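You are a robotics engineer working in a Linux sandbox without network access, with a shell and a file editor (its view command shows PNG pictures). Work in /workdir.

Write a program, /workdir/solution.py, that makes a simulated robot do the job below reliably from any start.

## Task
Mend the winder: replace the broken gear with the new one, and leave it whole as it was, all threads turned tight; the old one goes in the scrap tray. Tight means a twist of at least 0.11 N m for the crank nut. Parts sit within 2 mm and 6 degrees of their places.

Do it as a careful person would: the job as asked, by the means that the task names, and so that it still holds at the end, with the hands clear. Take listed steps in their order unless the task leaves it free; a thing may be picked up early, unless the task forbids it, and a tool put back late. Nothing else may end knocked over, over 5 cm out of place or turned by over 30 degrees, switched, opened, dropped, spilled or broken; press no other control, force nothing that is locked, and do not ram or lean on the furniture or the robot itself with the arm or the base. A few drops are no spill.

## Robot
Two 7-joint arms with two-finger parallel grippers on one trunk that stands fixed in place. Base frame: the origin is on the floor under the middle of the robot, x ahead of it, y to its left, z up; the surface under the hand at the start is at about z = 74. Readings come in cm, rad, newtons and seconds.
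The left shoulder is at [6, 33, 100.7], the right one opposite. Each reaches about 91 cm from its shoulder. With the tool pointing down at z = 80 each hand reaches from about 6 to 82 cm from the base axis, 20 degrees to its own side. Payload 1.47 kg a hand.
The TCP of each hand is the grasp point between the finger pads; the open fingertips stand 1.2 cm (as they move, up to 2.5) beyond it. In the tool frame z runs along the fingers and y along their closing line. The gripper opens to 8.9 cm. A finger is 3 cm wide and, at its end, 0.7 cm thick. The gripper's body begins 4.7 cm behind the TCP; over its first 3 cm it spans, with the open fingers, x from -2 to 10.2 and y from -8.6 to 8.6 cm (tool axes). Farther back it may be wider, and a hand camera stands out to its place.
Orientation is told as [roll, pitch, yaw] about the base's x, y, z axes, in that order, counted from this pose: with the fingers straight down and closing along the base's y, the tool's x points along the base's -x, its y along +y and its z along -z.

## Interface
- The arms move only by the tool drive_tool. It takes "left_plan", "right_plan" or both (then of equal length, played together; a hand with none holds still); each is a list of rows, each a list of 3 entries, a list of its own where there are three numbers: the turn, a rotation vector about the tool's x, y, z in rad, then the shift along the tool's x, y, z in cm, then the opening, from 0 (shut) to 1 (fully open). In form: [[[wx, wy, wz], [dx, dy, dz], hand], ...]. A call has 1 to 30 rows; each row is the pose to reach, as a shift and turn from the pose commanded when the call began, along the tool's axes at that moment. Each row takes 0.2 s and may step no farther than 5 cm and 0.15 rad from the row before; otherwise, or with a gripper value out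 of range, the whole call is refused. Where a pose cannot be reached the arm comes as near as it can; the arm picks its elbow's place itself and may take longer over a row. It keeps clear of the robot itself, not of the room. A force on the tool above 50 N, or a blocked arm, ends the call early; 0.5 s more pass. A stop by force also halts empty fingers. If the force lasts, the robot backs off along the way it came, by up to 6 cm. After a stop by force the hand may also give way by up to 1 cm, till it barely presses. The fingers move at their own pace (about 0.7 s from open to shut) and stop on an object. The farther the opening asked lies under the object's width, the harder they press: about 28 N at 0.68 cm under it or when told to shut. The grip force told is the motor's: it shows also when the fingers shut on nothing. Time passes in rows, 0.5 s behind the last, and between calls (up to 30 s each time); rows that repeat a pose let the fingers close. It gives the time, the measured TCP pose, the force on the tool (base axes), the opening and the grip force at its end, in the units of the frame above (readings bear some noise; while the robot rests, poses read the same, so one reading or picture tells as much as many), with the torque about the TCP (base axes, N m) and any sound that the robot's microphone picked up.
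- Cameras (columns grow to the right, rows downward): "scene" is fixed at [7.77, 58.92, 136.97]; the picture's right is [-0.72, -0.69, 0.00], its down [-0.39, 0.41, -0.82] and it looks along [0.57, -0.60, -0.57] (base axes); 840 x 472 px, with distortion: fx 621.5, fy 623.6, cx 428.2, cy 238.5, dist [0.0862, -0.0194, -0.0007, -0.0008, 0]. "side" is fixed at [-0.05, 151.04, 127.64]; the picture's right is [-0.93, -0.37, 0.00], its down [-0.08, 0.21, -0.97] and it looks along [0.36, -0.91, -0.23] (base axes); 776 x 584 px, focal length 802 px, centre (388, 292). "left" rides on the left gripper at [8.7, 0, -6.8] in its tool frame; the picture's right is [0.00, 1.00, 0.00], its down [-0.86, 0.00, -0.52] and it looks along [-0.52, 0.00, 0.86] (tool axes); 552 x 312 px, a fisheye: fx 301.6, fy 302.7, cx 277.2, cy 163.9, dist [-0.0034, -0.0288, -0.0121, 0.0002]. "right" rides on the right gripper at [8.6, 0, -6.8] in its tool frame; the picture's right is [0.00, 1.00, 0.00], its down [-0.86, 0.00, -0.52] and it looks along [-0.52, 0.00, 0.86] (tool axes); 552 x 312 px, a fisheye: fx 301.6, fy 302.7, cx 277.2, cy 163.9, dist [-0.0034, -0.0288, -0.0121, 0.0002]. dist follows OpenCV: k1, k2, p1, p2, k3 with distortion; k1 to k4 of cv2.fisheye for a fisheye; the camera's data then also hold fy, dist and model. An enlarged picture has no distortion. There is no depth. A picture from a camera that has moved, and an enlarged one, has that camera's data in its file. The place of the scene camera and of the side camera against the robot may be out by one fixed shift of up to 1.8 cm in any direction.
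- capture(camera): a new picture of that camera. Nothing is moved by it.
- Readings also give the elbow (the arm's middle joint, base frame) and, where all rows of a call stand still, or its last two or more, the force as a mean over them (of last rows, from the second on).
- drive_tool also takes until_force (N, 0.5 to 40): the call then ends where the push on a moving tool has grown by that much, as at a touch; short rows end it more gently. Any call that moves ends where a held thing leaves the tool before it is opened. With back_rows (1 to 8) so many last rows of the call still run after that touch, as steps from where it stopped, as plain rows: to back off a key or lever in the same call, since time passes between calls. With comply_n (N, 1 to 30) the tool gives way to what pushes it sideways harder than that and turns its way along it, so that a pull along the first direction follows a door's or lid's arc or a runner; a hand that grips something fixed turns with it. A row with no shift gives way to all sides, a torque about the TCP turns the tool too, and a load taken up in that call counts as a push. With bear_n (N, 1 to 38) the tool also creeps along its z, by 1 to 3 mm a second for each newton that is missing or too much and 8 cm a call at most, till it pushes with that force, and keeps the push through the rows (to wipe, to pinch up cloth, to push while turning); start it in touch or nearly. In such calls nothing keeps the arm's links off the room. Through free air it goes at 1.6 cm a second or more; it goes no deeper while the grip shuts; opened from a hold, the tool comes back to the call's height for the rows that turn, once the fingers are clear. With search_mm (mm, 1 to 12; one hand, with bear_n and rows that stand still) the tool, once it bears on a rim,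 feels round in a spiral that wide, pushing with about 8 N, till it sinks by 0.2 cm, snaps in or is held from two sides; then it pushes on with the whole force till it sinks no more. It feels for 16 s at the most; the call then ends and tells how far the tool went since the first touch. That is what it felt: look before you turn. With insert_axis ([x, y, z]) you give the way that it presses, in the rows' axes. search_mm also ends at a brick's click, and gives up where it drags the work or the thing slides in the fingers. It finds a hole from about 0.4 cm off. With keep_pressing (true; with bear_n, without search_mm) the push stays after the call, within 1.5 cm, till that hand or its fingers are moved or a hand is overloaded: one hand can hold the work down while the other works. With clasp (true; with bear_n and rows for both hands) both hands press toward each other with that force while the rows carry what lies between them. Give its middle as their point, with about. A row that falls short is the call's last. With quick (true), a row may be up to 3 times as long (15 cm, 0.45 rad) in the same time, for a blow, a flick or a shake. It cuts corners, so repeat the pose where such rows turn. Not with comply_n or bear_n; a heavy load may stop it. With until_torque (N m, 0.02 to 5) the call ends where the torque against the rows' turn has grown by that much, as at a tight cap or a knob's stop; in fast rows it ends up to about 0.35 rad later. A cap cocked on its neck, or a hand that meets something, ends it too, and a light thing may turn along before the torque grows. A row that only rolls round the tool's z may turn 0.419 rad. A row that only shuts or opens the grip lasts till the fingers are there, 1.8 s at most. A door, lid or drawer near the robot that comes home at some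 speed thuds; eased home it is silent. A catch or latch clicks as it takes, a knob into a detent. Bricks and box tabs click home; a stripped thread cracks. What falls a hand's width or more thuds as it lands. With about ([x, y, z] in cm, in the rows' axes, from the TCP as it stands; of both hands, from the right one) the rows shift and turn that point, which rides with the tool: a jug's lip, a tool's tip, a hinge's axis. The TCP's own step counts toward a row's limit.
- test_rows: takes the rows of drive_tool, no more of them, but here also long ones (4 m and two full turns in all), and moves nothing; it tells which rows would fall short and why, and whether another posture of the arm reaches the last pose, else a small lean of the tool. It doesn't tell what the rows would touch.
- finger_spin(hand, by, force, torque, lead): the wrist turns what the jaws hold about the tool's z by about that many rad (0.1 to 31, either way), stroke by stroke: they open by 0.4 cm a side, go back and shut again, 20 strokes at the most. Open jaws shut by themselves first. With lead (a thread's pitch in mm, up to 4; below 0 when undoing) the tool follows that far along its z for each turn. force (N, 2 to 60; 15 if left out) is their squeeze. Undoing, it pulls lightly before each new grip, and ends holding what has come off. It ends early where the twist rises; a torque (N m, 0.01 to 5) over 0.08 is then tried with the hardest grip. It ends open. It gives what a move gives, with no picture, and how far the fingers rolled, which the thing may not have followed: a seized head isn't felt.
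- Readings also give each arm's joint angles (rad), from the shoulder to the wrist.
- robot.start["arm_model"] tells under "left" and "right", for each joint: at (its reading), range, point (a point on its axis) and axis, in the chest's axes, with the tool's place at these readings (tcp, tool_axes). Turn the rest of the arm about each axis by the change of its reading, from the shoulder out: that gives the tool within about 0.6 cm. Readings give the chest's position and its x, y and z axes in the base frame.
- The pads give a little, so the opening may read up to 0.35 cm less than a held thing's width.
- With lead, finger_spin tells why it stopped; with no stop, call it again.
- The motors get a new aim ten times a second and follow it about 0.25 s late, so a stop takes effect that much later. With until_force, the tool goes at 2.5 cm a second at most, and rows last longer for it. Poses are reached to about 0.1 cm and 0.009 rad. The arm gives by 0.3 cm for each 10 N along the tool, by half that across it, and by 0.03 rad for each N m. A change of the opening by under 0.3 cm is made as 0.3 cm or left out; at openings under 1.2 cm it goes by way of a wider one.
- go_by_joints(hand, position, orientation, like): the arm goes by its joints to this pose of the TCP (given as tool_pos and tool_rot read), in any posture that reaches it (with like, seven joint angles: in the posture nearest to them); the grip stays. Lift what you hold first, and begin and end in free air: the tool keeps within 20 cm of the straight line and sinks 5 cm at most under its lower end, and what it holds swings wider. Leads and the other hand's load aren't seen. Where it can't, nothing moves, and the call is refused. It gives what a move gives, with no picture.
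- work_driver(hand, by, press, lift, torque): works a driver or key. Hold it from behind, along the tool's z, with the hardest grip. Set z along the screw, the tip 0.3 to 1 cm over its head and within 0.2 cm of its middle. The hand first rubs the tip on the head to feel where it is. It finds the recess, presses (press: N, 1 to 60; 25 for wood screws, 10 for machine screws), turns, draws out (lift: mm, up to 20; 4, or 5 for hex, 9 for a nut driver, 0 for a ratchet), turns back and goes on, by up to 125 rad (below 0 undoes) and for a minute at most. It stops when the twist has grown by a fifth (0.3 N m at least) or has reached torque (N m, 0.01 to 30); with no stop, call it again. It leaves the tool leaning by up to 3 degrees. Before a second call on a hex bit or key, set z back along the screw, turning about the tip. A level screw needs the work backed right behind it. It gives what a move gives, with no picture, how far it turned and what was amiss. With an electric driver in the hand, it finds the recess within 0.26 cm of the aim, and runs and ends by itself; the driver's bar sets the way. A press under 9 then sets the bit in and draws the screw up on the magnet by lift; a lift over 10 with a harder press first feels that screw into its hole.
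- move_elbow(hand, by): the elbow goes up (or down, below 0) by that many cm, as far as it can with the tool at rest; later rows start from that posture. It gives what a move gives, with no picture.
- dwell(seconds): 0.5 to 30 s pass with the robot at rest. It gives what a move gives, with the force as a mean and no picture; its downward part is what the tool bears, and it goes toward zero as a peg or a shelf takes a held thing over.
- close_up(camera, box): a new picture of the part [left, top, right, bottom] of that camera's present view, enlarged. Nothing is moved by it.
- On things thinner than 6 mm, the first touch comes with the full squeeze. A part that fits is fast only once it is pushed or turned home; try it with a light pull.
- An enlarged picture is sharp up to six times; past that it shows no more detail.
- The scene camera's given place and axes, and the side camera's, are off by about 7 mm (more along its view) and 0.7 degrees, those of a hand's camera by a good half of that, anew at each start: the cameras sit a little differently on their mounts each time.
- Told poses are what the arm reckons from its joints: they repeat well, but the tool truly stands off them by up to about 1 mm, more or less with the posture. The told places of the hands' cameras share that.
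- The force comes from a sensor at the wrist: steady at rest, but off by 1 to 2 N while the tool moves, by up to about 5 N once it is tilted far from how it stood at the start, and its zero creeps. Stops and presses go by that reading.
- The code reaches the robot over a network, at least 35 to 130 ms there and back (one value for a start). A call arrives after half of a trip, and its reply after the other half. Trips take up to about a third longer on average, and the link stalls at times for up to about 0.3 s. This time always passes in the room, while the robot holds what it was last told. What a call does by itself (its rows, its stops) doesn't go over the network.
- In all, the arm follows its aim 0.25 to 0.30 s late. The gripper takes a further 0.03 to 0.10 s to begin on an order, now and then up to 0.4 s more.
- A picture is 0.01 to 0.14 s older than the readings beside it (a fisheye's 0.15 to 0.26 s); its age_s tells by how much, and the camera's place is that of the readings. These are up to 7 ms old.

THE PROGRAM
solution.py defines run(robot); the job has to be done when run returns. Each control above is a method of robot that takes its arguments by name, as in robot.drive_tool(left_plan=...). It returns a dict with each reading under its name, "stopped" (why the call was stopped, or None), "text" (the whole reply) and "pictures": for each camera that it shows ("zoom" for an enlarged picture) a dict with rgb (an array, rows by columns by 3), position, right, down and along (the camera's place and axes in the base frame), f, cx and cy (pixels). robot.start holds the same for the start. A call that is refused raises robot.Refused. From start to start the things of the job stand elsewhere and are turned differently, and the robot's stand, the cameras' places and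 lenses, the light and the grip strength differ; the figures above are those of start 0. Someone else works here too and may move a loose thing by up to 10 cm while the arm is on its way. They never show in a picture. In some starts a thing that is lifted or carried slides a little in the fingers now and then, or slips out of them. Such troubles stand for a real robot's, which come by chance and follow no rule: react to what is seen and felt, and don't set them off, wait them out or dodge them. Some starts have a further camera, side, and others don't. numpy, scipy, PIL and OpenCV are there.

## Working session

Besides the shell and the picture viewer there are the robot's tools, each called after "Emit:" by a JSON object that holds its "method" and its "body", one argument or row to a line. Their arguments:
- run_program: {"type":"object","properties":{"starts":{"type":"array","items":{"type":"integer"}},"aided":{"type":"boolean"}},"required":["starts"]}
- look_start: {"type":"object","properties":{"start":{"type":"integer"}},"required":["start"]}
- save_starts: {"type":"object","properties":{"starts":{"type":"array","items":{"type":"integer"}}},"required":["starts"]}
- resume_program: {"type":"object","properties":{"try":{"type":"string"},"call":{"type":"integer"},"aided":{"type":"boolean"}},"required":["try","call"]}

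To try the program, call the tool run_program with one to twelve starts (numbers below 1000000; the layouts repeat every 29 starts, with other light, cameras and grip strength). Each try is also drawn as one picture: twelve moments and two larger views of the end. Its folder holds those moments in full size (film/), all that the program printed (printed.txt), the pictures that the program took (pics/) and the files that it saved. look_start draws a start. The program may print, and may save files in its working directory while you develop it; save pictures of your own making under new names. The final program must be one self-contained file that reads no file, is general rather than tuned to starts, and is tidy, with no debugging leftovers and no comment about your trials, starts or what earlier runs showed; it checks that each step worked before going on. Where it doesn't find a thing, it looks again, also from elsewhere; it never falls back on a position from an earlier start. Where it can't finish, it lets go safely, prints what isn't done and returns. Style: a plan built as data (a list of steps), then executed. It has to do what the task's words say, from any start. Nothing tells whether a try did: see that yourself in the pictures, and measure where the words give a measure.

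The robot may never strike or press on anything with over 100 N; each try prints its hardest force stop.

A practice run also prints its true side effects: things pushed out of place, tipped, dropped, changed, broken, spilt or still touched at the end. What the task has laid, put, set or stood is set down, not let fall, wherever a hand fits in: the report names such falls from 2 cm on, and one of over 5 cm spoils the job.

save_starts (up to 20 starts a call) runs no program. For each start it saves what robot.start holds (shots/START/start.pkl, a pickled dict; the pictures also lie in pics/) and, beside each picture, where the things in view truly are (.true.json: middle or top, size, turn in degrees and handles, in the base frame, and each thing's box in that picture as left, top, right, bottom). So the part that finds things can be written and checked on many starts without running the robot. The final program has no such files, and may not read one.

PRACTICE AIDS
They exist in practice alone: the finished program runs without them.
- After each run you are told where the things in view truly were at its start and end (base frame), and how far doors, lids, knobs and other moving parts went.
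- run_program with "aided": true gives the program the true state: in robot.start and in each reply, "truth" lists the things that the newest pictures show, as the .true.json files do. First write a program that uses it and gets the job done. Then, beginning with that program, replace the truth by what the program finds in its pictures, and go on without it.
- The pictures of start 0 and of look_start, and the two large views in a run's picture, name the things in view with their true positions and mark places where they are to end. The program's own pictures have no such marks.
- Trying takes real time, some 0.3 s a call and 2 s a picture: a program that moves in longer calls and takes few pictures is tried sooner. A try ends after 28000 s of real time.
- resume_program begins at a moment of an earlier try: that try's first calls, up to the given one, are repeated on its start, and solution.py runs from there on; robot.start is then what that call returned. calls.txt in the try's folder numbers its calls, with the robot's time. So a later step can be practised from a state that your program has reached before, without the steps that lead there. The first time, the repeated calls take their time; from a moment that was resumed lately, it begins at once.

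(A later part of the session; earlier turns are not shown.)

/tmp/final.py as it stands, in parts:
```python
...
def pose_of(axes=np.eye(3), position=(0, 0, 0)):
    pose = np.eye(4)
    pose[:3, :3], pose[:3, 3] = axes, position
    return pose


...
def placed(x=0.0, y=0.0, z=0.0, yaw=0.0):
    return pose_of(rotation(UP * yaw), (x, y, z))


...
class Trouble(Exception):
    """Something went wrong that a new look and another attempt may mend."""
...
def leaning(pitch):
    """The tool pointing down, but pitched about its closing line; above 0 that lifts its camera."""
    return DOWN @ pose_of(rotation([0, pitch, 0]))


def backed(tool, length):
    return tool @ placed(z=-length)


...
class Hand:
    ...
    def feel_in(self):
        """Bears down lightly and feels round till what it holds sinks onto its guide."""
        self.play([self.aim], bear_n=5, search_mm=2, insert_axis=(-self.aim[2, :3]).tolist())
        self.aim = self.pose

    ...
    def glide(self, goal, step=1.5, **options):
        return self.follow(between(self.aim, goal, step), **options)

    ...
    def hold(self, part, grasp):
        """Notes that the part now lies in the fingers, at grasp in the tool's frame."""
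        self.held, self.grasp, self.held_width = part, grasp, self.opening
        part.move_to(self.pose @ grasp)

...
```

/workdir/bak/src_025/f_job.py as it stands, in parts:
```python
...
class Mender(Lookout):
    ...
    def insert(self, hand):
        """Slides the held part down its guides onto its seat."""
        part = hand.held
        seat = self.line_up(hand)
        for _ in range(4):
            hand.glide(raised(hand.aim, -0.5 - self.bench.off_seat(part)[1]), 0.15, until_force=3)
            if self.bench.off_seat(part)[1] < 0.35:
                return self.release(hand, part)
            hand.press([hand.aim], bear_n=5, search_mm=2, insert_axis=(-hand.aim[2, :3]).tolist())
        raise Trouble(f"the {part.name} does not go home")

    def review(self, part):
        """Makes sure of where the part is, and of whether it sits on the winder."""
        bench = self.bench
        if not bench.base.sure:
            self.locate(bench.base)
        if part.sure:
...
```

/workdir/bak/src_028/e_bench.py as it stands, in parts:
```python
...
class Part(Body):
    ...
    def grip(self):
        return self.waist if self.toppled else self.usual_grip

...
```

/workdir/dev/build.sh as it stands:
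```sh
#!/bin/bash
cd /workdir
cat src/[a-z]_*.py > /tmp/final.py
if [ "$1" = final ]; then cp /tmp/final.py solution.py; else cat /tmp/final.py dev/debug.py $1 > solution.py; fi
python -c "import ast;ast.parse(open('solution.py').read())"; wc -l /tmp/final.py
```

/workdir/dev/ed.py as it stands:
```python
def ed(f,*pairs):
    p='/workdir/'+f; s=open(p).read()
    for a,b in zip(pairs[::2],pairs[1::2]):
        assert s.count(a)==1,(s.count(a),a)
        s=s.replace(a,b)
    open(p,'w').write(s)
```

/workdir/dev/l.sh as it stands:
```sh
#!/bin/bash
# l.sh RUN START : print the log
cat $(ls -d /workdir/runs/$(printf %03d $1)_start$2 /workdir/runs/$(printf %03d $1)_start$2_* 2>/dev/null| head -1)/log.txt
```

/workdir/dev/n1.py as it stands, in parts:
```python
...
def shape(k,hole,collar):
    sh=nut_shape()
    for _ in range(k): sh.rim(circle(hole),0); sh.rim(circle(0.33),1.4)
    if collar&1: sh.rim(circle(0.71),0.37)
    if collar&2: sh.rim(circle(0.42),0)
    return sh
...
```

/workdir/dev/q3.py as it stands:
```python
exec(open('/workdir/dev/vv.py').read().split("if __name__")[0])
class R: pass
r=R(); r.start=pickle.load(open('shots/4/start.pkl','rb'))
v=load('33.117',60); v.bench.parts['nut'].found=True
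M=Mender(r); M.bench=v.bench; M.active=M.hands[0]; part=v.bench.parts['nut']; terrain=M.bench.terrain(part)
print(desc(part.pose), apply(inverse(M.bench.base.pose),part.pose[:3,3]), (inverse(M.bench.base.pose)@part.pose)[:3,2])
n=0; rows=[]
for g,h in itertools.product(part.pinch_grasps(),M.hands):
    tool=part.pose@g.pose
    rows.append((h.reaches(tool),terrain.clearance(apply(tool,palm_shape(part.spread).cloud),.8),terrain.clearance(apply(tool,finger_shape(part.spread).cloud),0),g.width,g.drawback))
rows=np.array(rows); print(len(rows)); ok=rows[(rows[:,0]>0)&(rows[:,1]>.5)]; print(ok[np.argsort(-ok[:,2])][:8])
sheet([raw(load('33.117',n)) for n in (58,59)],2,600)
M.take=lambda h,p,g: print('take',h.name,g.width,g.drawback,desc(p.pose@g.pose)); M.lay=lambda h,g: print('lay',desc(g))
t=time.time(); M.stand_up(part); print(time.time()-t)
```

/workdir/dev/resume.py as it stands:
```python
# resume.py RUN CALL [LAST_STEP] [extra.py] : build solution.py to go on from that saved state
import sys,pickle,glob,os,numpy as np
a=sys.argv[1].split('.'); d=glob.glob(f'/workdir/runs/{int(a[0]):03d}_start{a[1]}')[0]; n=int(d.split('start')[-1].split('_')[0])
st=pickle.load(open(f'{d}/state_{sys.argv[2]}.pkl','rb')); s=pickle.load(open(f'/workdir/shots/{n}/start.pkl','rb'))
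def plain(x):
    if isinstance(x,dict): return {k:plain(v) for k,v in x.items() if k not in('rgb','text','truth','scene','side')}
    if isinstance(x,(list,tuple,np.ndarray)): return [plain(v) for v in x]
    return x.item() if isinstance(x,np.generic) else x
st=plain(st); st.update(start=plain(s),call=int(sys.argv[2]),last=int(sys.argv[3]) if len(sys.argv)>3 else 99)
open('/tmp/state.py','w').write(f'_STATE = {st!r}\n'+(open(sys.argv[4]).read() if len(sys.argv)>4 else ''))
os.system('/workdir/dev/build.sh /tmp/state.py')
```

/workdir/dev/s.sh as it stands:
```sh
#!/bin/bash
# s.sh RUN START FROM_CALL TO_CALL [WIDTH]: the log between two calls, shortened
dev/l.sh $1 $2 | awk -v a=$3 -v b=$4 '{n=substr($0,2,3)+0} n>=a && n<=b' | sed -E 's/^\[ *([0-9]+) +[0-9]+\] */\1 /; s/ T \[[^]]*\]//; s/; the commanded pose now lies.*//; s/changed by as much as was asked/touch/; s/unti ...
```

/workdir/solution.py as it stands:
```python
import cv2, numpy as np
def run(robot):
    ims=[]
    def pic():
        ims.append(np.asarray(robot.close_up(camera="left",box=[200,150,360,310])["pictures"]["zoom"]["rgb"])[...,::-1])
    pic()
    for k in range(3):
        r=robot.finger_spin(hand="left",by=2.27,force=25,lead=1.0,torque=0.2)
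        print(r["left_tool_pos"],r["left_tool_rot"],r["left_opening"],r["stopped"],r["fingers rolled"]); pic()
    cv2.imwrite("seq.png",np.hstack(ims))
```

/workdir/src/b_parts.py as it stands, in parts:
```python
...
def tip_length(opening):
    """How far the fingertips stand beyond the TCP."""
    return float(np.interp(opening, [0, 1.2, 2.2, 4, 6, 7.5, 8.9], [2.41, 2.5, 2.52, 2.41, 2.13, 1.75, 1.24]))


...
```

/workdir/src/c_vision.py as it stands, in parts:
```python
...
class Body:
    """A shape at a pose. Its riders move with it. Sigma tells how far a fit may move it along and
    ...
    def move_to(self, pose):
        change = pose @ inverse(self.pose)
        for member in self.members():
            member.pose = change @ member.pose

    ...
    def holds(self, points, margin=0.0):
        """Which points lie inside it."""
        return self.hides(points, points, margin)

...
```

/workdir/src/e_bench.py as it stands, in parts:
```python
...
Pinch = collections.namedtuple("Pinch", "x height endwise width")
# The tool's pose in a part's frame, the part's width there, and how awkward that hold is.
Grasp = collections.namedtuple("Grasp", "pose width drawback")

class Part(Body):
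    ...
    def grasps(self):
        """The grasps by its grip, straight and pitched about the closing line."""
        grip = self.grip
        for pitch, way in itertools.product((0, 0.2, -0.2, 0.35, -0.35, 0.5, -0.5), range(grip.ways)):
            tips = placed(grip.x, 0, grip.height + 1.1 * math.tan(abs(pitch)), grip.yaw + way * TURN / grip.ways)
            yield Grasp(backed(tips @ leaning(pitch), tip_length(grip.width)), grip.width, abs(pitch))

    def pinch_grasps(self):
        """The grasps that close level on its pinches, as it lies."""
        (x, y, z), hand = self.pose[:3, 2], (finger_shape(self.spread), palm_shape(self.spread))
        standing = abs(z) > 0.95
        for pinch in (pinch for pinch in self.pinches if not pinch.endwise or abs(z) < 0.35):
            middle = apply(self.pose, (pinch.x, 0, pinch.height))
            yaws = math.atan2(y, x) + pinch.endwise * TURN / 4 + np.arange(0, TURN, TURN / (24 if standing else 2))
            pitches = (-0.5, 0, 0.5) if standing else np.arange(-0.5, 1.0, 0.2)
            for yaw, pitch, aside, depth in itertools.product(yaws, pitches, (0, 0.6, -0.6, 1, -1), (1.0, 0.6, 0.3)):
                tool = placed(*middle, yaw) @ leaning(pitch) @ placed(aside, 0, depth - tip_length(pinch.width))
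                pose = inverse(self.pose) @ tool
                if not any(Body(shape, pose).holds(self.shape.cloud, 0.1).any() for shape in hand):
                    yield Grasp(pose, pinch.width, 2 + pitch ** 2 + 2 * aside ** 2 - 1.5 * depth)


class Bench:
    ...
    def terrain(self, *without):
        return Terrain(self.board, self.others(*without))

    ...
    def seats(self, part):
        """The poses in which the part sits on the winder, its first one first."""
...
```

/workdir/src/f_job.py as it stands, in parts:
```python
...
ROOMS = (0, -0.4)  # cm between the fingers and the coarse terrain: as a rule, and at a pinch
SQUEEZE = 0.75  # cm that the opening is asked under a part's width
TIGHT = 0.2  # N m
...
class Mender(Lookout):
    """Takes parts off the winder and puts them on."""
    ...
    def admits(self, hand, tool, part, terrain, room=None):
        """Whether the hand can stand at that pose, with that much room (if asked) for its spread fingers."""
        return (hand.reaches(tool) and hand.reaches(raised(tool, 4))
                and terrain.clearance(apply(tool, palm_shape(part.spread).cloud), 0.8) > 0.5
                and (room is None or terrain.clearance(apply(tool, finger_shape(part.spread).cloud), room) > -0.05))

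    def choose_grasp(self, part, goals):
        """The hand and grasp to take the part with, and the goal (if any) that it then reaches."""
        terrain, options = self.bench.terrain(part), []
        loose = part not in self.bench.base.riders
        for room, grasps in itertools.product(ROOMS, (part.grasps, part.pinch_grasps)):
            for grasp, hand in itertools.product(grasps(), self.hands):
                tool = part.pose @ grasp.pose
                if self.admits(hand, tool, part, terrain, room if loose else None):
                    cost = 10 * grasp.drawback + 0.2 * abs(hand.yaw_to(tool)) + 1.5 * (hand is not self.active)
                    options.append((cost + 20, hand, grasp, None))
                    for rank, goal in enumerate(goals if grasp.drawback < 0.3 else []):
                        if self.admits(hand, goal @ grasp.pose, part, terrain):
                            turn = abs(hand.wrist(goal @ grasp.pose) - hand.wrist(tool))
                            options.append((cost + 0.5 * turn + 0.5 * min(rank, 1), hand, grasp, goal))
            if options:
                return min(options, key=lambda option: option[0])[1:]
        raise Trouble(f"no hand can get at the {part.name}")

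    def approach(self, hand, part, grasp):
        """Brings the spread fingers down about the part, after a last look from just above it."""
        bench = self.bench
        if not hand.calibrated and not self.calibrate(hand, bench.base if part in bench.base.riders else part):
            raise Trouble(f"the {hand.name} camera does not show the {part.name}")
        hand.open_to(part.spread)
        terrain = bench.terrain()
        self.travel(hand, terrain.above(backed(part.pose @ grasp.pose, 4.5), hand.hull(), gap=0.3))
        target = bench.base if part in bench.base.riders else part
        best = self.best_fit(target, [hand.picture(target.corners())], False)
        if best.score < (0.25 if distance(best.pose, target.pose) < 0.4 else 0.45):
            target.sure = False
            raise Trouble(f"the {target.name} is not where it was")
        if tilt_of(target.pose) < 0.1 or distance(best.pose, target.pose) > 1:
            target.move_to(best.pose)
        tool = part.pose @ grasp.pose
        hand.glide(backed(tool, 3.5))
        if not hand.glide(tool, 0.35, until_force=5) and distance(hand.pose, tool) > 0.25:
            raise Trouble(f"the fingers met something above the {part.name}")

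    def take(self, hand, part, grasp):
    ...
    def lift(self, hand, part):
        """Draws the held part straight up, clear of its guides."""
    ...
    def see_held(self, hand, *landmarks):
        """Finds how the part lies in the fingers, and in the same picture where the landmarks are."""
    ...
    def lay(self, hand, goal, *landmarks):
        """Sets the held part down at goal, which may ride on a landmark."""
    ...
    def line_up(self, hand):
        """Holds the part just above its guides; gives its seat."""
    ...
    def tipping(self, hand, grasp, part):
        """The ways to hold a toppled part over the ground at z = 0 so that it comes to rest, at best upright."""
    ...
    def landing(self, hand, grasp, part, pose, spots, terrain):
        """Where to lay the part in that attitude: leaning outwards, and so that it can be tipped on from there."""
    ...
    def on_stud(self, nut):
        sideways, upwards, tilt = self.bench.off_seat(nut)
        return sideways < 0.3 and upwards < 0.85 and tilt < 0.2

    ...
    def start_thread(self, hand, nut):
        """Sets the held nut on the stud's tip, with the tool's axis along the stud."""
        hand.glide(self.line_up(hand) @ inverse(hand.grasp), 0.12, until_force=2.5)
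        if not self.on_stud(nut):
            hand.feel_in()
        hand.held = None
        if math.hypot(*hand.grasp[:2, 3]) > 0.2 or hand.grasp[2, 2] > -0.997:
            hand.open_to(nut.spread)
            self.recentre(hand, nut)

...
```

View /tmp/a.png

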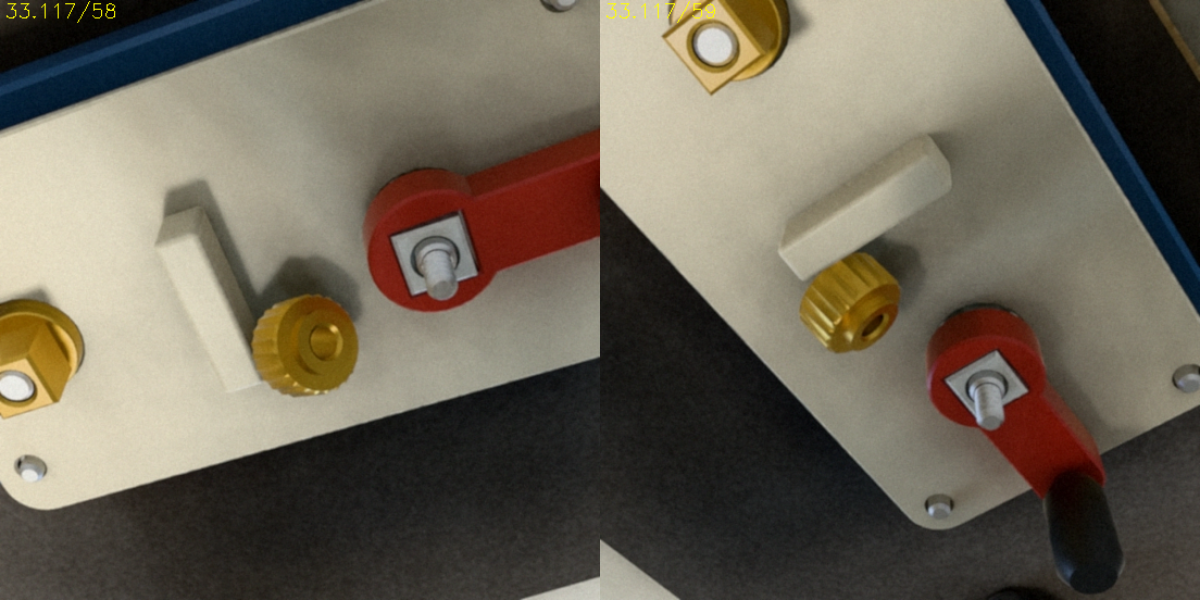

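```bash
cd /workdir; cat > /tmp/e.py <<'EOF'
exec(open('dev/ed.py').read())
ed('src/f_job.py',
'''        hand.glide(self.line_up(hand) @ inverse(hand.grasp), 0.12, until_force=2.5)
        if not self.on_stud(nut):
            hand.feel_in()
        hand.held = None
''','''        for _ in range(4):
            hand.glide(self.line_up(hand) @ inverse(hand.grasp), 0.12, until_force=2.5)
            if not self.on_stud(nut):
                hand.feel_in()
            self.see_held(hand)
            if self.on_stud(nut):
                break
            self.lift(hand, nut)
        else:
            raise Trouble("the nut does not go onto the stud")
        hand.held = None
''',
'''                tool = part.pose @ grasp.pose
                if self.admits(hand, tool, part, terrain, room if loose else None):''',
'''                tool = part.pose @ grasp.arrival
                if self.admits(hand, tool, part, terrain, room if loose else None):''',
'backed(part.pose @ grasp.pose, 4.5)','backed(part.pose @ grasp.arrival, 4.5)',
'''        tool = part.pose @ grasp.pose
        hand.glide(backed(tool, 3.5))''','''        tool = part.pose @ grasp.arrival
        hand.glide(backed(tool, 3.5))''',
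'''        terrain, options = self.bench.terrain(part), []
        for grasp, hand, room in itertools.product(part.pinch_grasps(), self.hands, ROOMS):
            if self.admits(hand, part.pose @ grasp.pose, part, terrain, room):
                options += [(grasp.drawback + cost + (hand is not self.active) - 200 * room, hand, grasp, pose)
                            for cost, pose in self.tipping(hand, grasp, part)]
        spots = list(itertools.islice(self.bench.spots(part), 0, 300, 3))
        for _, hand, grasp, pose in sorted(options, key=lambda option: option[0]):
            goal = self.landing(hand, grasp, part, pose, spots, terrain)
            if goal is not None:
                self.take(hand, part, grasp)
                self.lay(hand, goal)
                part.found = False
                return
''','''        terrain, spots = self.bench.terrain(part), list(itertools.islice(self.bench.spots(part), 0, 300, 3))
        for room, skew in itertools.product(ROOMS, SKEWS):
            options = [(grasp.drawback + cost + (hand is not self.active), hand, grasp, pose)
                       for grasp, hand in itertools.product(part.pinch_grasps(skew), self.hands)
                       if self.admits(hand, part.pose @ grasp.arrival, part, terrain, room)
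                       for cost, pose in self.tipping(hand, grasp, part)]
            for _, hand, grasp, pose in sorted(options, key=lambda option: option[0]):
                goal = self.landing(hand, grasp, part, pose, spots, terrain)
                if goal is not None:
                    self.take(hand, part, grasp)
                    self.lay(hand, goal)
                    part.found = False
                    return
''',
'''SQUEEZE = 0.75''','''SKEWS = (0, 0.3, -0.3, 0.6, -0.6)  # rad that closing fingers may have to swing a toppled part round
SQUEEZE = 0.75''')
ed('src/e_bench.py',
'''# The tool's pose in a part's frame, the part's width there, and how awkward that hold is.
Grasp = collections.namedtuple("Grasp", "pose width drawback")''',
'''# The tool's pose in a part's frame before and after the fingers close, the part's width there, how awkward it is.
Grasp = collections.namedtuple("Grasp", "arrival pose width drawback")''',
'''            yield Grasp(backed(tips @ leaning(pitch), tip_length(grip.width)), grip.width, abs(pitch))
''','''            pose = backed(tips @ leaning(pitch), tip_length(grip.width))
            yield Grasp(pose, pose, grip.width, abs(pitch))
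''',
'''    def pinch_grasps(self):
        """The grasps that close level on its pinches, as it lies."""''','''    def pinch_grasps(self, skew=0.0):
        """The grasps that close level on its pinches as it lies, and swing it round by skew as they do."""''',
'''                tool = placed(*middle, yaw) @ leaning(pitch) @ placed(aside, 0, depth - tip_length(pinch.width))
                pose = inverse(self.pose) @ tool
                if not any(Body(shape, pose).holds(self.shape.cloud, 0.1).any() for shape in hand):
                    yield Grasp(pose, pinch.width, 2 + pitch ** 2 + 2 * aside ** 2 - 1.5 * depth)
''','''                tool = leaning(pitch) @ placed(aside, 0, depth - tip_length(pinch.width))
                arrival, pose = (inverse(self.pose) @ placed(*middle, yaw + turn) @ tool for turn in (skew, 0))
                if not any(Body(shape, arrival).holds(self.shape.cloud, 0.1).any() for shape in hand):
                    yield Grasp(arrival, pose, pinch.width, 2 + pitch ** 2 + 2 * aside ** 2 - 1.5 * depth)
''')
EOF
python /tmp/e.py; grep -n "grasp.pose\|Grasp(" src/*.py; sed -i "s/M.take=lambda h,p,g: print('take',h.name,g.width,g.drawback,desc(p.pose@g.pose))/M.take=lambda h,p,g: print('take',h.name,g.width,g.drawback,desc(p.pose@g.pose),desc(p.pose@g.arrival), terrain.clearance(apply(p.pose@g.arrival,finger_shape(part.spread).cloud),0))/" dev/q3.py; python dev/q3.py 2>&1 | tail -4
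```

```text
src/e_bench.py:50:            yield Grasp(pose, pose, grip.width, abs(pitch))
src/e_bench.py:64:                    yield Grasp(arrival, pose, pinch.width, 2 + pitch ** 2 + 2 * aside ** 2 - 1.5 * depth)
src/f_job.py:292:                        if self.admits(hand, goal @ grasp.pose, part, terrain):
src/f_job.py:293:                            turn = abs(hand.wrist(goal @ grasp.pose) - hand.wrist(tool))
src/f_job.py:325:        hand.hold(part, inverse(grasp.pose))
src/f_job.py:395:        upright = [grasp.pose for grasp in part.grasps() if not grasp.drawback]
src/f_job.py:469:            pose = leaning(lean) @ inverse(grasp.pose)
src/f_job.py:483:            tool, (x, y, z) = goal @ grasp.pose, goal[:3, 2]
 [ 1.    2.86 -0.74  2.04  3.56]]
take left 2.04 3.8 [62.085 18.688 81.705] yaw 112.58 tilt 151.35 [62.194 18.698 81.705] yaw 78.20 tilt 151.35 -0.021557409758685253
lay [53.575 11.159 75.850] yaw 11.37 tilt 89.45
1.4429810047149658
```

Emit:
{"method": "save_starts", "body": {
  "starts": [117]
}}

```text
shots/117: start.pkl, pics/000_scene.true.json, pics/000_right.true.json, pics/000_left.true.json, pics/000_side.true.json
```

```bash
cd /workdir; python dev/resume.py 33.117 232; sed -n 230,234p runs/033_start117/calls.txt | cut -c1-150
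```

```text
1801 /tmp/final.py
230 672.2 s close_up
231 675.4 s drive_tool
232 675.5 s close_up
233 678.8 s drive_tool
234 678.8 s close_up
```

Emit:
{"method": "resume_program", "body": {
  "try": "033_start117",
  "call": 232
}}

```text
start 117: the program ran to its end; ended at 928 s after 64 calls; force stops 0; side effects: none; picture: runs/036_start117/film.png
truly, at the start (base frame, cm): winder base middle [63.8, 19.9, 80.1], turned -93.0 degrees; new gear middle [71.1, -14.5, 76.4], turned 44.0 degrees; spindle pinion middle [64.0, 24.6, 78.3], turned -93.0 degrees; gear guard middle [63.7, 18.8, 78.8], turned -93.0 degrees; winder crank middle [63.4, 13.2, 80.7], turned -93.0 degrees; winding cone middle [64.0, 24.6, 83.3], turned -93.0 degrees; crank nut middle [63.5, 15.0, 80.9], turned -93.0 degrees; broken gear middle [63.5, 15.0, 78.3], turned -93.0 degrees; scrap tray top [52.7, -1.8, 75.2], turned 9.0 degrees; scrap tray middle [52.7, -1.8, 75.8], turned -81.0 degrees; winder parts board middle [59.4, 18.7, 74.4], turned -90.0 degrees
truly, at the end (base frame, cm): winder base middle [63.7, 19.9, 80.1], turned -94.0 degrees; new gear middle [63.4, 15.0, 78.3], turned 179.0 degrees; spindle pinion middle [64.0, 24.6, 78.3], turned -95.0 degrees; gear guard middle [63.7, 18.8, 78.8], turned -94.0 degrees; winder crank middle [63.3, 13.2, 80.7], turned -91.0 degrees; winding cone middle [64.0, 24.6, 83.3], turned -96.0 degrees; crank nut middle [63.4, 15.0, 80.9], turned 113.0 degrees; broken gear middle [52.6, -1.7, 76.8], turned -93.0 degrees; scrap tray top [52.7, -1.8, 75.2], turned 9.0 degrees; lavender soap middle [57.0, 70.0, 75.0], turned -95.0 degrees; winder parts board middle [59.4, 18.8, 74.4], turned -90.0 degrees; cedar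 ring middle [58.0, 78.0, 74.8], turned 90.0 degrees
the cone is not where it was; looking again
calls 296 pictures 117 t 928 real 1319
```

```bash
cd /workdir; dev/s.sh 36 117 238 296 190 | grep -v "fit in sight" | cut -c1-190
```

```text
238 . l 3 {'uf': 9} -> [53.89, 10.65, 78.57] [0.0, 0.002, -2.326] F [0.1, -0.4, -0.3] o 2.16 J [0.3, 0.5, 0.1, 2.0, -0.1, 0.7, 1.3]  
238 line_up left
239 . l 11  -> [63.47, 14.96, 84.84] [0.004, -0.002, -2.159] F [-0.3, -0.2, -0.3] o 2.16 J [0.3, 0.6, 0.0, 1.6, -0.0, 1.0, 1.3]  
239 see_held left winder
240 fit in see_held v[102] score 0.77 n261 [63.44 14.91 82.06] y116.3 t0.3
240 fit in see_held v[102] score 0.13 n257 [63.44 14.89 81.73] y116.3 t0.3
240 fit in see_held v[102] score 0.15 n267 [63.43 14.87 81.34] y116.3 t0.3
240 fit in see_held v[102] score 0.25 n283 [63.46 14.96 80.84] y116.3 t0.3
240 fit in see_held v[102] score 0.77 n262 [63.44 14.92 82.06] y116.3 t0.4
240 fit in see_held v[102] score 0.11 n260 [63.47 14.92 81.65] y116.3 t0.7
240 fit in see_held v[102] score 0.13 n271 [63.43 14.88 81.34] y116.3 t0.5
240 fit in see_held v[102] score 0.27 n291 [63.46 14.94 80.81] y116.3 t2.9
240 fit winder v[102] (False,) score 0.62 n1036 flat [63.44 14.88 74.79] y-93.1 t0.0 0.4s
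240 = nut [63.44 14.91 82.06] y116.3 t0.3 seat [0.03 1.92 0.  ]
241 . l 3 {'uf': 3} -> [63.47, 14.98, 84.32] [0.003, -0.004, -2.15] F [0.1, -0.2, -0.3] o 2.16 J [0.3, 0.6, 0.0, 1.6, -0.0, 0.9, 1.3]  
242 . l 12 {'uf': 2.5} -> [63.52, 14.97, 83.96] [0.003, -0.002, -2.15] F [0.0, -0.3, 0.0] o 2.16 J [0.3, 0.6, 0.0, 1.6, -0.0, 0.9, 1.3] row 6: F touch
243 . l 1 {'bear_n': 5, 'search_mm': 2, 'insert_axis': [0.001141228212637448, -0.0009093843769119674, 0.9999989353085441]} -> [63.45, 15.03, 83.51] [0.004, 0.002, -2.152] F [0.4, -0.3, 0.5] 
243 see_held left
244 fit in see_held v[103] score 0.88 n256 [63.40 15.02 80.66] y116.7 t0.3
244 fit in see_held v[103] score 0.88 n257 [63.37 14.98 80.62] y116.7 t0.3
244 fit in see_held v[103] score 0.29 n265 [63.43 15.02 79.97] y116.7 t0.3
244 fit in see_held v[103] score 0.31 n240 [63.43 15.01 79.58] y116.7 t0.3
244 fit in see_held v[103] score 0.89 n257 [63.41 15.03 80.67] y116.7 t0.4
244 fit in see_held v[103] score 0.88 n253 [63.37 14.96 80.61] y116.7 t0.4
244 fit in see_held v[103] score 0.28 n264 [63.41 15.00 79.99] y116.7 t1.3
244 fit in see_held v[103] score 0.32 n240 [63.44 15.02 79.56] y116.7 t1.2
244 = nut [63.40 15.02 80.66] y116.7 t0.3 seat [0.15 0.52 0.  ]
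245 . l finge  {'by': 12.566370614359172, 'force': 25, 'lead': 1.0, 'torque': 0.2} -> [63.43, 15.01, 83.27] [0.002, 0.002, 0.991] F [0.2, -0.3, 0.1] o 3.25 J [-0.1, 0.6, 0.5, 1.6, -0.4, 1.0,
246 . l 1  -> [63.41, 14.85, 83.3] [0.002, 0.002, 0.991] F [0.0, -0.3, 0.2] o 3.25 J [-0.1, 0.6, 0.5, 1.6, -0.4, 1.0, -1.6]  
247 . l finge  {'by': 12.566370614359172, 'force': 25, 'lead': 1.0, 'torque': 0.2} -> [63.43, 15.02, 83.18] [0.007, 0.009, 0.976] F [0.0, -0.4, 0.1] o 3.16 J [-0.1, 0.6, 0.5, 1.6, -0.3, 1.0,
248 . l 1  -> [63.37, 14.85, 83.15] [-0.004, 0.002, 0.974] F [0.3, -0.2, -0.1] o 3.16 J [-0.1, 0.6, 0.5, 1.6, -0.3, 1.0, -1.7]  
249 . l finge  {'by': 12.566370614359172, 'force': 25, 'lead': 1.0, 'torque': 0.2} -> [63.42, 15.03, 83.14] [-0.01, -0.001, 0.97] F [0.0, -0.5, -0.2] o 3.16 J [-0.1, 0.6, 0.4, 1.6, -0.3, 0.9
250 . l 1  -> [63.41, 14.93, 83.09] [0.0, -0.002, 0.97] F [0.2, -0.4, 0.1] o 3.16 J [-0.0, 0.6, 0.4, 1.6, -0.3, 1.0, -1.7]  
251 . l finge  {'by': 12.566370614359172, 'force': 25, 'lead': 1.0, 'torque': 0.2} -> [63.37, 14.98, 83.11] [0.0, -0.003, 0.763] F [0.0, -0.6, 0.0] o 3.16 J [-0.1, 0.6, 0.5, 1.6, -0.3, 1.0, 
251 release left nut
252 . l 1  -> [63.37, 14.97, 83.11] [0.0, -0.003, 0.763] F [0.1, -0.5, 0.2] o 3.49 J [-0.1, 0.6, 0.5, 1.6, -0.3, 1.0, -1.9]  
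253 . l 6  -> [63.34, 14.99, 87.54] [0.0, -0.003, 0.763] F [-0.2, -0.4, -0.2] o 3.49 J [-0.1, 0.6, 0.5, 1.6, -0.3, 1.1, -1.9]  
253 = nut [63.44 14.88 80.14] y-93.1 t0.0 seat [0. 0. 0.]
253 review nut
254 . l 6  -> [60.72, 16.84, 94.17] [0.0, -0.003, 0.763] F [0.0, -0.6, -0.1] o 3.49 J [-0.2, 0.4, 0.5, 1.6, -0.2, 1.1, -1.9]  
256 . l 13  -> [65.53, 16.08, 94.21] [0.0, -0.002, 2.077] F [-0.2, -0.2, -0.2] o 3.49 J [0.1, 0.6, 0.3, 1.4, -0.2, 1.2, -0.7]  
257 fit winder v[104, 105] (False,) score 0.57 n2173 flat [63.42 15.04 74.77] y-93.5 t0.1 0.9s
257 fit nut v[104, 105] (False,) score 0.65 n606 free [63.43 15.06 80.07] y-93.1 t1.4 0.3s
257 = nut [63.43 15.06 80.07] y-93.1 t1.4 seat [ 0.03 -0.05  0.02]
257 carry_out  cone
257 review cone
257 = cone [41.94 20.65 73.99] y-93.0 t0.0 seat [22.41 -4.56  0.  ]
257 choose_grasp cone 
257 approach left cone 
258 . l 1  -> [65.53, 16.07, 94.22] [0.0, 0.0, 2.077] F [-0.1, -0.4, 0.1] o 5.97 J [0.1, 0.6, 0.3, 1.4, -0.2, 1.2, -0.7]  
259 . l 10  -> [41.96, 20.66, 86.4] [0.002, 0.0, 2.042] F [0.1, -0.4, 0.1] o 5.97 J [-0.0, -0.1, 0.3, 2.5, 0.1, 0.8, -0.8]  
260 fit cone v[106] (False,) score 0.10 n321 flat [41.98 20.43 73.99] y-93.0 t0.0 0.2s
260 TROUBLE the cone is not where it was
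260 recover cone
261 . l 1  -> [41.93, 20.65, 86.47] [0.002, 0.0, 2.042] F [0.3, -0.4, -0.1] o 5.97 J [-0.0, -0.1, 0.3, 2.5, 0.1, 0.8, -0.8]  
261 review cone
261 locate cone
261 inspect cone
262 . l 4  -> [42.68, 18.93, 89.3] [0.004, 0.0, 2.042] F [0.1, -0.4, 0.1] o 5.97 J [0.0, -0.2, 0.3, 2.4, 0.1, 0.9, -0.8]  
263 fit cone v[107] (False,) score 0.10 n321 flat [41.71 20.66 73.99] y-93.0 t0.0 0.2s
264 . l 13  -> [43.76, 20.96, 89.3] [-0.002, 0.0, -2.934] F [0.1, -0.8, -0.1] o 5.97 J [-0.1, -0.2, 0.4, 2.4, 0.1, 0.9, 0.5]  
265 fit cone v[107, 108] (True,) score 0.14 n625 flat [43.94 21.47 73.99] y-93.0 t0.0 0.9s
265 hunt cone
266 . l 5  -> [47.72, 21.84, 93.2] [-0.002, 0.0, -2.936] F [-0.1, -0.4, 0.1] o 5.97 J [-0.1, -0.1, 0.4, 2.2, 0.0, 1.0, 0.4]  
267 . l 1  -> [47.72, 21.84, 93.2] [-0.002, 0.0, -2.936] F [-0.1, -0.3, 0.0] o 8.87 J [-0.1, -0.1, 0.4, 2.2, 0.0, 1.0, 0.4]  
268 sight cone v[109] [41.94 20.65 75.99] 3s 0.62 [35.80 25.58 73.85] y0.0 t0.8 next 0.44/t71 0.36/t71 0.33/t15 0.32/t15 0.29
268 examine cone
269 . l 5  -> [39.65, 26.3, 92.57] [-0.002, 0.0, -2.936] F [0.3, -0.3, 0.0] o 8.87 J [-0.2, -0.4, 0.3, 2.5, 0.2, 1.0, 0.3]  
271 . l 2  -> [39.67, 26.28, 92.57] [-0.002, 0.0, -2.936] F [0.0, -0.2, 0.1] o 8.87 J [-0.2, -0.4, 0.3, 2.5, 0.2, 1.0, 0.3]  
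272 . l go_by  {'position': [39.67, 26.28, 92.57], 'orientation': [-0.002, 0.0, -2.936], 'like': [0, 0.3, 0, 2.538, 0, 0.993, 0.271]} -> [39.67, 26.28, 92.57] [0.0, 0.003, -2.934] F [-0.1, -
273 . l 13  -> [36.14, 29.5, 92.53] [-0.005, 0.002, -1.625] F [0.0, -0.6, -0.2] o 8.87 J [-0.1, -0.5, 0.2, 2.7, 0.1, 1.0, 1.5]  
274 sight cone v[110, 111] [35.82 25.6  78.6 ] 6s 0.64 [35.92 25.60 73.97] y179.7 t0.4 next 
274 fit cone v[110, 111] (False,) score 0.60 n658 flat [35.92 25.62 73.99] y179.7 t0.0 0.3s
274 = cone [35.92 25.62 73.99] y179.7 t0.0 seat [28.11 -4.55  0.  ]
274 = cone [35.92 25.62 73.99] y179.7 t0.0 seat [28.11 -4.55  0.  ]
274 choose_grasp cone 
274 approach left cone 
275 . l 1  -> [36.15, 29.5, 92.53] [-0.005, 0.002, -1.625] F [0.1, -0.4, 0.0] o 5.97 J [-0.1, -0.5, 0.2, 2.7, 0.1, 1.0, 1.5]  
276 . l 9  -> [36.59, 24.45, 86.55] [0.0, 0.199, -1.054] F [0.2, -0.5, 0.2] o 5.97 J [-0.2, -0.3, 0.5, 2.6, 0.0, 0.9, 2.4]  
277 fit cone v[112] (False,) score 0.70 n342 flat [35.91 25.60 73.99] y179.7 t0.0 0.1s
278 . l 1  -> [36.43, 24.63, 85.52] [0.0, 0.199, -1.054] F [0.2, -0.4, 0.3] o 5.97 J [-0.2, -0.3, 0.5, 2.6, 0.0, 0.9, 2.4]  
279 . l 11 {'uf': 5} -> [36.13, 25.19, 82.08] [0.0, 0.199, -1.054] F [0.1, -0.2, -0.1] o 5.97 J [-0.2, -0.2, 0.6, 2.7, -0.1, 0.8, 2.5]  
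280 . l 1  -> [36.11, 25.21, 82.08] [-0.002, 0.199, -1.054] F [0.0, -0.7, 0.2] o 3.55 J [-0.2, -0.2, 0.6, 2.7, -0.0, 0.8, 2.4]  
280 lift left cone
281 . l 3 {'uf': 9} -> [36.17, 25.12, 83.09] [0.0, 0.199, -1.054] F [0.2, -0.6, -0.6] o 3.55 J [-0.2, -0.2, 0.6, 2.7, -0.0, 0.8, 2.4]  
281 insert left
281 line_up left
282 . l 17  -> [64.27, 24.2, 88.8] [-0.002, 0.2, -1.113] F [0.2, -0.4, -0.5] o 3.55 J [-0.1, 0.6, 0.4, 1.5, -0.4, 1.3, 2.4]  
282 see_held left winder
283 fit in see_held v[113] score 0.56 n266 [64.04 24.60 80.71] y176.3 t0.1
283 fit in see_held v[113] score 0.50 n271 [64.04 24.60 80.54] y176.2 t0.1
283 fit in see_held v[113] score 0.24 n297 [63.98 24.76 80.00] y176.2 t0.1
283 fit in see_held v[113] score 0.17 n304 [63.95 24.82 79.63] y176.3 t0.1
283 fit in see_held v[113] score 0.62 n268 [64.07 24.58 80.68] y176.2 t1.1
283 fit in see_held v[113] score 0.60 n270 [64.06 24.60 80.61] y176.2 t0.6
283 fit in see_held v[113] score 0.25 n299 [64.01 24.74 80.01] y176.2 t0.2
283 fit in see_held v[113] score 0.16 n301 [63.95 24.81 79.64] y176.2 t0.1
283 fit winder v[113] (False,) score 0.79 n348 flat [63.49 15.08 74.79] y-93.3 t0.0 0.5s
283 = cone [64.04 24.60 80.71] y176.3 t0.1 seat [0.04 2.14 0.  ]
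284 . l 3 {'uf': 3} -> [64.24, 24.21, 88.38] [-0.003, 0.202, -1.113] F [0.2, -0.6, -0.5] o 3.55 J [-0.1, 0.6, 0.4, 1.5, -0.4, 1.3, 2.4]  
285 . l 15 {'uf': 3} -> [64.23, 24.17, 86.65] [-0.003, 0.2, -1.113] F [-0.2, -0.3, 0.3] o 3.55 J [-0.1, 0.6, 0.4, 1.5, -0.4, 1.2, 2.5] row 15: F touch
285 release left cone
286 . l 1  -> [64.23, 24.17, 86.64] [-0.003, 0.2, -1.113] F [0.1, -0.2, 0.1] o 6.04 J [-0.1, 0.6, 0.4, 1.5, -0.4, 1.2, 2.5]  
287 . l 5  -> [64.33, 23.94, 91.1] [-0.004, 0.201, -1.115] F [0.1, -0.4, -0.3] o 6.04 J [-0.1, 0.6, 0.4, 1.4, -0.4, 1.3, 2.4]  
287 = cone [63.99 24.57 78.56] y176.3 t0.2 seat [ 0.09 -0.01  0.  ]
287 review cone
288 . l 5  -> [61.98, 23.37, 94.17] [0.004, 0.003, -1.11] F [0.2, -0.2, 0.1] o 6.04 J [-0.2, 0.4, 0.5, 1.7, -0.2, 1.1, 2.3]  
290 . l 13  -> [66.75, 22.36, 94.22] [0.004, 0.003, -2.419] F [0.1, -0.2, -0.1] o 6.04 J [-0.3, 0.6, 0.7, 1.4, -0.4, 1.3, 1.1]  
291 fit winder v[114, 115] (False,) score 0.63 n2142 flat [63.42 14.98 74.81] y-93.5 t0.1 1.1s
291 fit cone v[114, 115] (False,) score 0.60 n657 free [64.04 24.56 78.59] y176.3 t0.4 0.3s
291 = cone [64.04 24.56 78.59] y176.3 t0.4 seat [0.04 0.01 0.01]
291 carry_out  crank
291 review crank
291 = crank [63.42 15.04 78.62] y-91.7 t4.0 seat [0.06 0.02 0.07]
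291 carry_out  cone
291 review cone
291 = cone [64.04 24.56 78.59] y176.3 t0.4 seat [0.04 0.01 0.01]
291 review crank
292 . l 4  -> [66.7, 22.28, 95.57] [0.004, 0.003, -2.419] F [0.0, -0.6, -0.1] o 6.04 J [-0.3, 0.6, 0.7, 1.4, -0.4, 1.3, 1.1]  
294 . l 13  -> [61.93, 23.33, 95.55] [0.002, 0.002, -1.11] F [0.2, -0.4, 0.0] o 6.04 J [-0.2, 0.4, 0.5, 1.6, -0.2, 1.2, 2.3]  
295 fit winder v[116, 117] (False,) score 0.65 n2237 flat [63.41 14.99 74.81] y-93.5 t0.0 1.0s
295 fit crank v[116, 117] (False,) score 0.54 n589 free [63.42 15.05 78.76] y-91.4 t4.5 0.3s
295 = crank [63.42 15.05 78.76] y-91.4 t4.5 seat [0.06 0.16 0.08]
295 withdraw left
296 . l 11  -> [43.96, 44.99, 97.74] [-0.004, 0.0, -1.045] F [0.3, -0.4, -0.2] o 6.04 J [-0.5, -0.2, 0.2, 2.3, 0.1, 1.1, 1.7]  
296 withdraw right
```

```bash
cd /workdir; cp runs/033_start117/state_232.pkl runs/033_start117/state_243.pkl; cp runs/033_start117/state_232.pkl runs/033_start117/state_246.pkl
cat > /tmp/x.py <<'EOF'
_pick, _line_up, _once = Mender.pick, Mender.line_up, dict(pick=1, line=1)
def _p(self, part, goals):
    if _once["pick"]:
        _once["pick"] = 0; h = self.hands[0]; h.aim = h.pose; h.width = 2.04 - SQUEEZE
        tool = pose_of(Rotation.from_euler("xyz", [0.002, 0, -2.152]).as_matrix(), [63.46, 14.99, 84.93]) @ DOWN
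        h.hold(part, inverse(tool) @ placed(63.42, 14.95, 82.15, math.radians(116.7)))
        return h, goals[0]
    return _pick(self, part, goals)
def _l(self, hand):
    if _once["line"]:
        _once["line"] = 0; return hand.held.pose
    return _line_up(self, hand)
Mender.pick, Mender.line_up = _p, _l
EOF
python dev/resume.py 33.117 243 9 /tmp/x.py
```

```text
1801 /tmp/final.py
```

Emit:
{"method": "resume_program", "body": {
  "try": "033_start117",
  "call": 243
}}

```text
start 117: the program ran to its end; ended at 893 s after 25 calls; force stops 0; side effects: none; picture: runs/037_start117/film.png
truly, at the start (base frame, cm): winder base middle [63.8, 19.9, 80.1], turned -93.0 degrees; new gear middle [71.1, -14.5, 76.4], turned 44.0 degrees; spindle pinion middle [64.0, 24.6, 78.3], turned -93.0 degrees; gear guard middle [63.7, 18.8, 78.8], turned -93.0 degrees; winder crank middle [63.4, 13.2, 80.7], turned -93.0 degrees; winding cone middle [64.0, 24.6, 83.3], turned -93.0 degrees; crank nut middle [63.5, 15.0, 80.9], turned -93.0 degrees; broken gear middle [63.5, 15.0, 78.3], turned -93.0 degrees; scrap tray top [52.7, -1.8, 75.2], turned 9.0 degrees; scrap tray middle [52.7, -1.8, 75.8], turned -81.0 degrees; winder parts board middle [59.4, 18.7, 74.4], turned -90.0 degrees
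truly, at the end (base frame, cm): winder base middle [63.7, 19.9, 80.1], turned -94.0 degrees; new gear middle [63.4, 15.0, 78.3], turned 179.0 degrees; spindle pinion middle [64.0, 24.6, 78.3], turned -94.0 degrees; gear guard middle [63.7, 18.8, 78.8], turned -94.0 degrees; winder crank middle [63.3, 13.2, 80.7], turned -91.0 degrees; winding cone middle [35.9, 25.7, 78.7], turned -92.0 degrees; crank nut middle [63.4, 15.0, 80.9], turned 126.0 degrees; broken gear middle [52.6, -1.7, 76.8], turned -93.0 degrees; scrap tray top [52.7, -1.8, 75.2], turned 9.0 degrees; winder parts board middle [59.4, 18.7, 74.4], turned -90.0 degrees
calls 268 pictures 105 t 893 real 348
```

```bash
cd /workdir; dev/s.sh 37 117 238 270 190 | grep -v "fit in sight" | cut -c1-150
```

```text
243 carry_out  nut
243 review nut
243 = nut [53.81 10.46 74.79] y106.6 t0.0 seat [10.66 -5.34  0.  ]
244 . l 1 {'uf': 2.5} -> [63.44, 14.85, 83.66] [-0.007, 0.0, -2.149] F [-0.1, -0.2, 0.4] o 2.04 J [0.3, 0.6, 0.0, 1.6, -0.0, 0.9, 1.3]  
244 see_held left
245 fit in see_held v[101] score 0.40 n239 [63.31 14.76 80.82] y116.9 t0.5
245 fit in see_held v[101] score 0.23 n234 [63.33 14.74 80.58] y116.9 t0.5
245 fit in see_held v[101] score 0.30 n240 [63.37 14.85 79.98] y116.9 t0.5
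245 fit in see_held v[101] score 0.35 n209 [63.30 14.75 79.76] y116.9 t0.5
245 fit in see_held v[101] score 0.46 n253 [63.34 14.82 80.78] y116.9 t7.5
245 fit in see_held v[101] score 0.23 n236 [63.34 14.75 80.59] y116.9 t0.9
245 fit in see_held v[101] score 0.30 n242 [63.37 14.86 79.98] y116.9 t0.9
245 fit in see_held v[101] score 0.35 n210 [63.34 14.81 79.73] y116.9 t2.2
245 fit in see_held v[101] score 0.48 n253 [63.37 14.87 80.81] y116.9 t8.6
245 fit in see_held v[101] score 0.45 n252 [63.33 14.78 80.71] y116.9 t8.6
245 fit in see_held v[101] score 0.23 n253 [63.44 14.91 80.08] y116.9 t8.6
245 fit in see_held v[101] score 0.34 n210 [63.43 14.94 79.63] y116.9 t8.6
245 fit in see_held v[101] score 0.87 n262 [63.44 14.98 80.85] y116.8 t16.7
245 fit in see_held v[101] score 0.63 n258 [63.37 14.86 80.73] y116.9 t13.7
245 fit in see_held v[101] score 0.29 n246 [63.45 14.96 80.05] y116.9 t2.6
245 fit in see_held v[101] score 0.38 n213 [63.45 14.97 79.63] y116.9 t9.6
245 = nut [63.44 14.98 80.85] y116.8 t16.7 seat [0.02 0.72 0.29]
245 lift left nut
246 . l 4 {'uf': 9} -> [63.47, 14.8, 84.87] [-0.006, 0.0, -2.149] F [0.1, -0.4, -0.3] o 2.04 J [0.3, 0.6, 0.0, 1.6, -0.0, 1.0, 1.3]  
246 line_up left
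247 . l 6  -> [63.92, 15.55, 84.75] [0.007, -0.291, -2.152] F [-0.4, -0.3, 0.0] o 2.04 J [0.1, 0.7, 0.1, 1.5, 0.2, 1.1, 1.1]  
247 see_held left winder
248 fit in see_held v[102] score 0.64 n262 [63.51 14.98 82.03] y116.8 t0.3
248 fit in see_held v[102] score 0.62 n262 [63.40 14.80 81.93] y116.8 t0.3
248 fit in see_held v[102] score 0.26 n275 [63.35 14.75 81.31] y116.8 t0.3
248 fit in see_held v[102] score 0.20 n289 [63.37 14.77 80.75] y116.8 t0.3
248 fit in see_held v[102] score 0.64 n261 [63.51 14.97 82.03] y116.8 t0.8
248 fit in see_held v[102] score 0.63 n261 [63.39 14.80 81.93] y116.8 t0.7
248 fit in see_held v[102] score 0.26 n276 [63.35 14.75 81.31] y116.9 t1.2
248 fit in see_held v[102] score 0.21 n284 [63.36 14.75 80.80] y116.8 t2.3
248 fit winder v[102] (False,) score 0.57 n1047 flat [63.43 14.87 74.78] y-93.0 t0.0 0.4s
248 = nut [63.51 14.98 82.03] y116.8 t0.3 seat [0.13 1.9  0.  ]
249 . l 3 {'uf': 3} -> [63.83, 15.46, 84.29] [0.007, -0.291, -2.152] F [0.2, -0.4, -0.1] o 2.04 J [0.1, 0.7, 0.1, 1.5, 0.2, 1.1, 1.1]  
250 . l 13 {'uf': 2.5} -> [63.88, 15.46, 83.73] [0.007, -0.291, -2.152] F [0.0, 0.0, 0.0] o 2.04 J [0.1, 0.7, 0.1, 1.5, 0.2, 1.1, 1.1] row 8: F touch
251 . l 1 {'bear_n': 5, 'search_mm': 2, 'insert_axis': [0.28736958998457685, -0.0031372825893037325, 0.9578146356211361]} -> [63.79, 15.53, 83.36] [0.
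251 see_held left
252 fit in see_held v[103] score 0.85 n264 [63.37 14.98 80.65] y116.8 t0.4
252 fit in see_held v[103] score 0.82 n264 [63.33 14.90 80.61] y116.8 t0.4
252 fit in see_held v[103] score 0.27 n249 [63.22 14.79 79.90] y116.8 t0.4
252 fit in see_held v[103] score 0.40 n156 [63.22 14.73 79.39] y116.8 t0.4
252 fit in see_held v[103] score 0.84 n264 [63.37 14.97 80.65] y116.8 t0.4
252 fit in see_held v[103] score 0.82 n264 [63.32 14.89 80.61] y116.8 t0.7
252 fit in see_held v[103] score 0.28 n249 [63.21 14.77 79.90] y116.8 t2.1
252 fit in see_held v[103] score 0.49 n164 [63.18 14.67 79.47] y116.8 t4.5
252 = nut [63.37 14.98 80.65] y116.8 t0.4 seat [0.12 0.52 0.01]
253 . l 1  -> [63.8, 15.53, 83.36] [0.003, -0.298, -2.152] F [-0.1, -0.5, 0.1] o 3.37 J [0.1, 0.7, 0.1, 1.5, 0.2, 1.1, 1.1]  
254 . l 3  -> [63.39, 14.83, 83.37] [0.002, -0.005, -2.15] F [0.0, -0.3, 0.0] o 3.37 J [0.3, 0.6, 0.0, 1.6, -0.0, 0.9, 1.3]  
255 . l finge  {'by': 12.566370614359172, 'force': 25, 'lead': 1.0, 'torque': 0.2} -> [63.4, 15.0, 83.22] [0.0, -0.006, 0.986] F [0.1, -0.1, 0.3] o 3.
256 . l 1  -> [63.52, 14.93, 83.26] [0.0, 0.003, 0.986] F [0.2, -0.2, -0.1] o 3.16 J [-0.1, 0.6, 0.5, 1.6, -0.3, 1.0, -1.6]  
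257 . l finge  {'by': 12.566370614359172, 'force': 25, 'lead': 1.0, 'torque': 0.2} -> [63.41, 15.02, 83.02] [0.0, 0.016, 0.979] F [0.0, -0.5, 0.1] o 3
258 . l 1  -> [63.44, 14.84, 82.98] [-0.002, 0.004, 0.981] F [0.0, -0.5, 0.2] o 3.16 J [-0.1, 0.6, 0.5, 1.6, -0.3, 1.0, -1.7]  
259 . l finge  {'by': 12.566370614359172, 'force': 25, 'lead': 1.0, 'torque': 0.2} -> [63.4, 15.04, 82.78] [-0.003, -0.002, 1.808] F [0.3, -0.4, -0.1]
260 . l 1  -> [63.37, 14.89, 82.77] [-0.003, -0.002, 1.808] F [0.2, -0.2, 0.1] o 3.16 J [0.1, 0.6, 0.3, 1.6, -0.2, 0.9, -0.9]  
261 . l finge  {'by': 12.566370614359172, 'force': 25, 'lead': 1.0, 'torque': 0.2} -> [63.38, 14.94, 82.72] [-0.002, -0.003, 1.775] F [0.2, -0.2, 0.3]
261 release left nut
262 . l 1  -> [63.38, 14.94, 82.72] [-0.002, -0.003, 1.775] F [0.2, -0.3, 0.3] o 3.43 J [0.1, 0.6, 0.3, 1.6, -0.2, 0.9, -0.9]  
263 . l 6  -> [63.41, 14.94, 87.21] [-0.002, -0.003, 1.775] F [-0.1, -0.3, -0.2] o 3.43 J [0.1, 0.6, 0.3, 1.6, -0.2, 1.0, -0.9]  
263 = nut [63.43 14.87 80.13] y-93.0 t0.0 seat [0. 0. 0.]
263 review nut
264 . l 6  -> [64.42, 15.69, 94.15] [-0.002, -0.002, 1.775] F [-0.1, -0.7, 0.0] o 3.43 J [0.1, 0.5, 0.3, 1.4, -0.2, 1.2, -1.0]  
266 . l 13  -> [67.66, 19.26, 94.14] [0.004, 0.0, 3.088] F [-0.2, -0.6, -0.2] o 3.43 J [0.2, 0.6, 0.1, 1.3, -0.0, 1.3, 0.2]  
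267 fit winder v[104, 105] (False,) score 0.64 n2273 flat [63.39 14.92 74.78] y-93.5 t0.1 1.0s
267 fit nut v[104, 105] (False,) score 0.71 n605 free [63.45 15.00 80.13] y-93.0 t1.3 0.3s
267 = nut [63.45 15.00 80.13] y-93.0 t1.3 seat [0.09 0.   0.02]
267 withdraw left
268 . l 13  -> [43.97, 45.01, 97.71] [0.0, 0.0, 3.142] F [0.1, -0.8, 0.0] o 3.43 J [-0.1, -0.2, -0.2, 2.3, -0.0, 1.1, -0.3]  
268 withdraw right
```

```bash
cd /workdir; cat > /tmp/x.py <<'EOF'
_review, _once = Mender.review, dict(a=1)
def _r(self, part):
    if _once["a"]:
        _once["a"] = 0; h = self.hands[0]; h.aim = h.pose; h.width = 3.4
        part.move_to(self.bench.seats(part)[0]); part.found = part.sure = False
    return _review(self, part)
Mender.review = _r
EOF
python dev/resume.py 33.117 246 9 /tmp/x.py
```

```text
1801 /tmp/final.py
```

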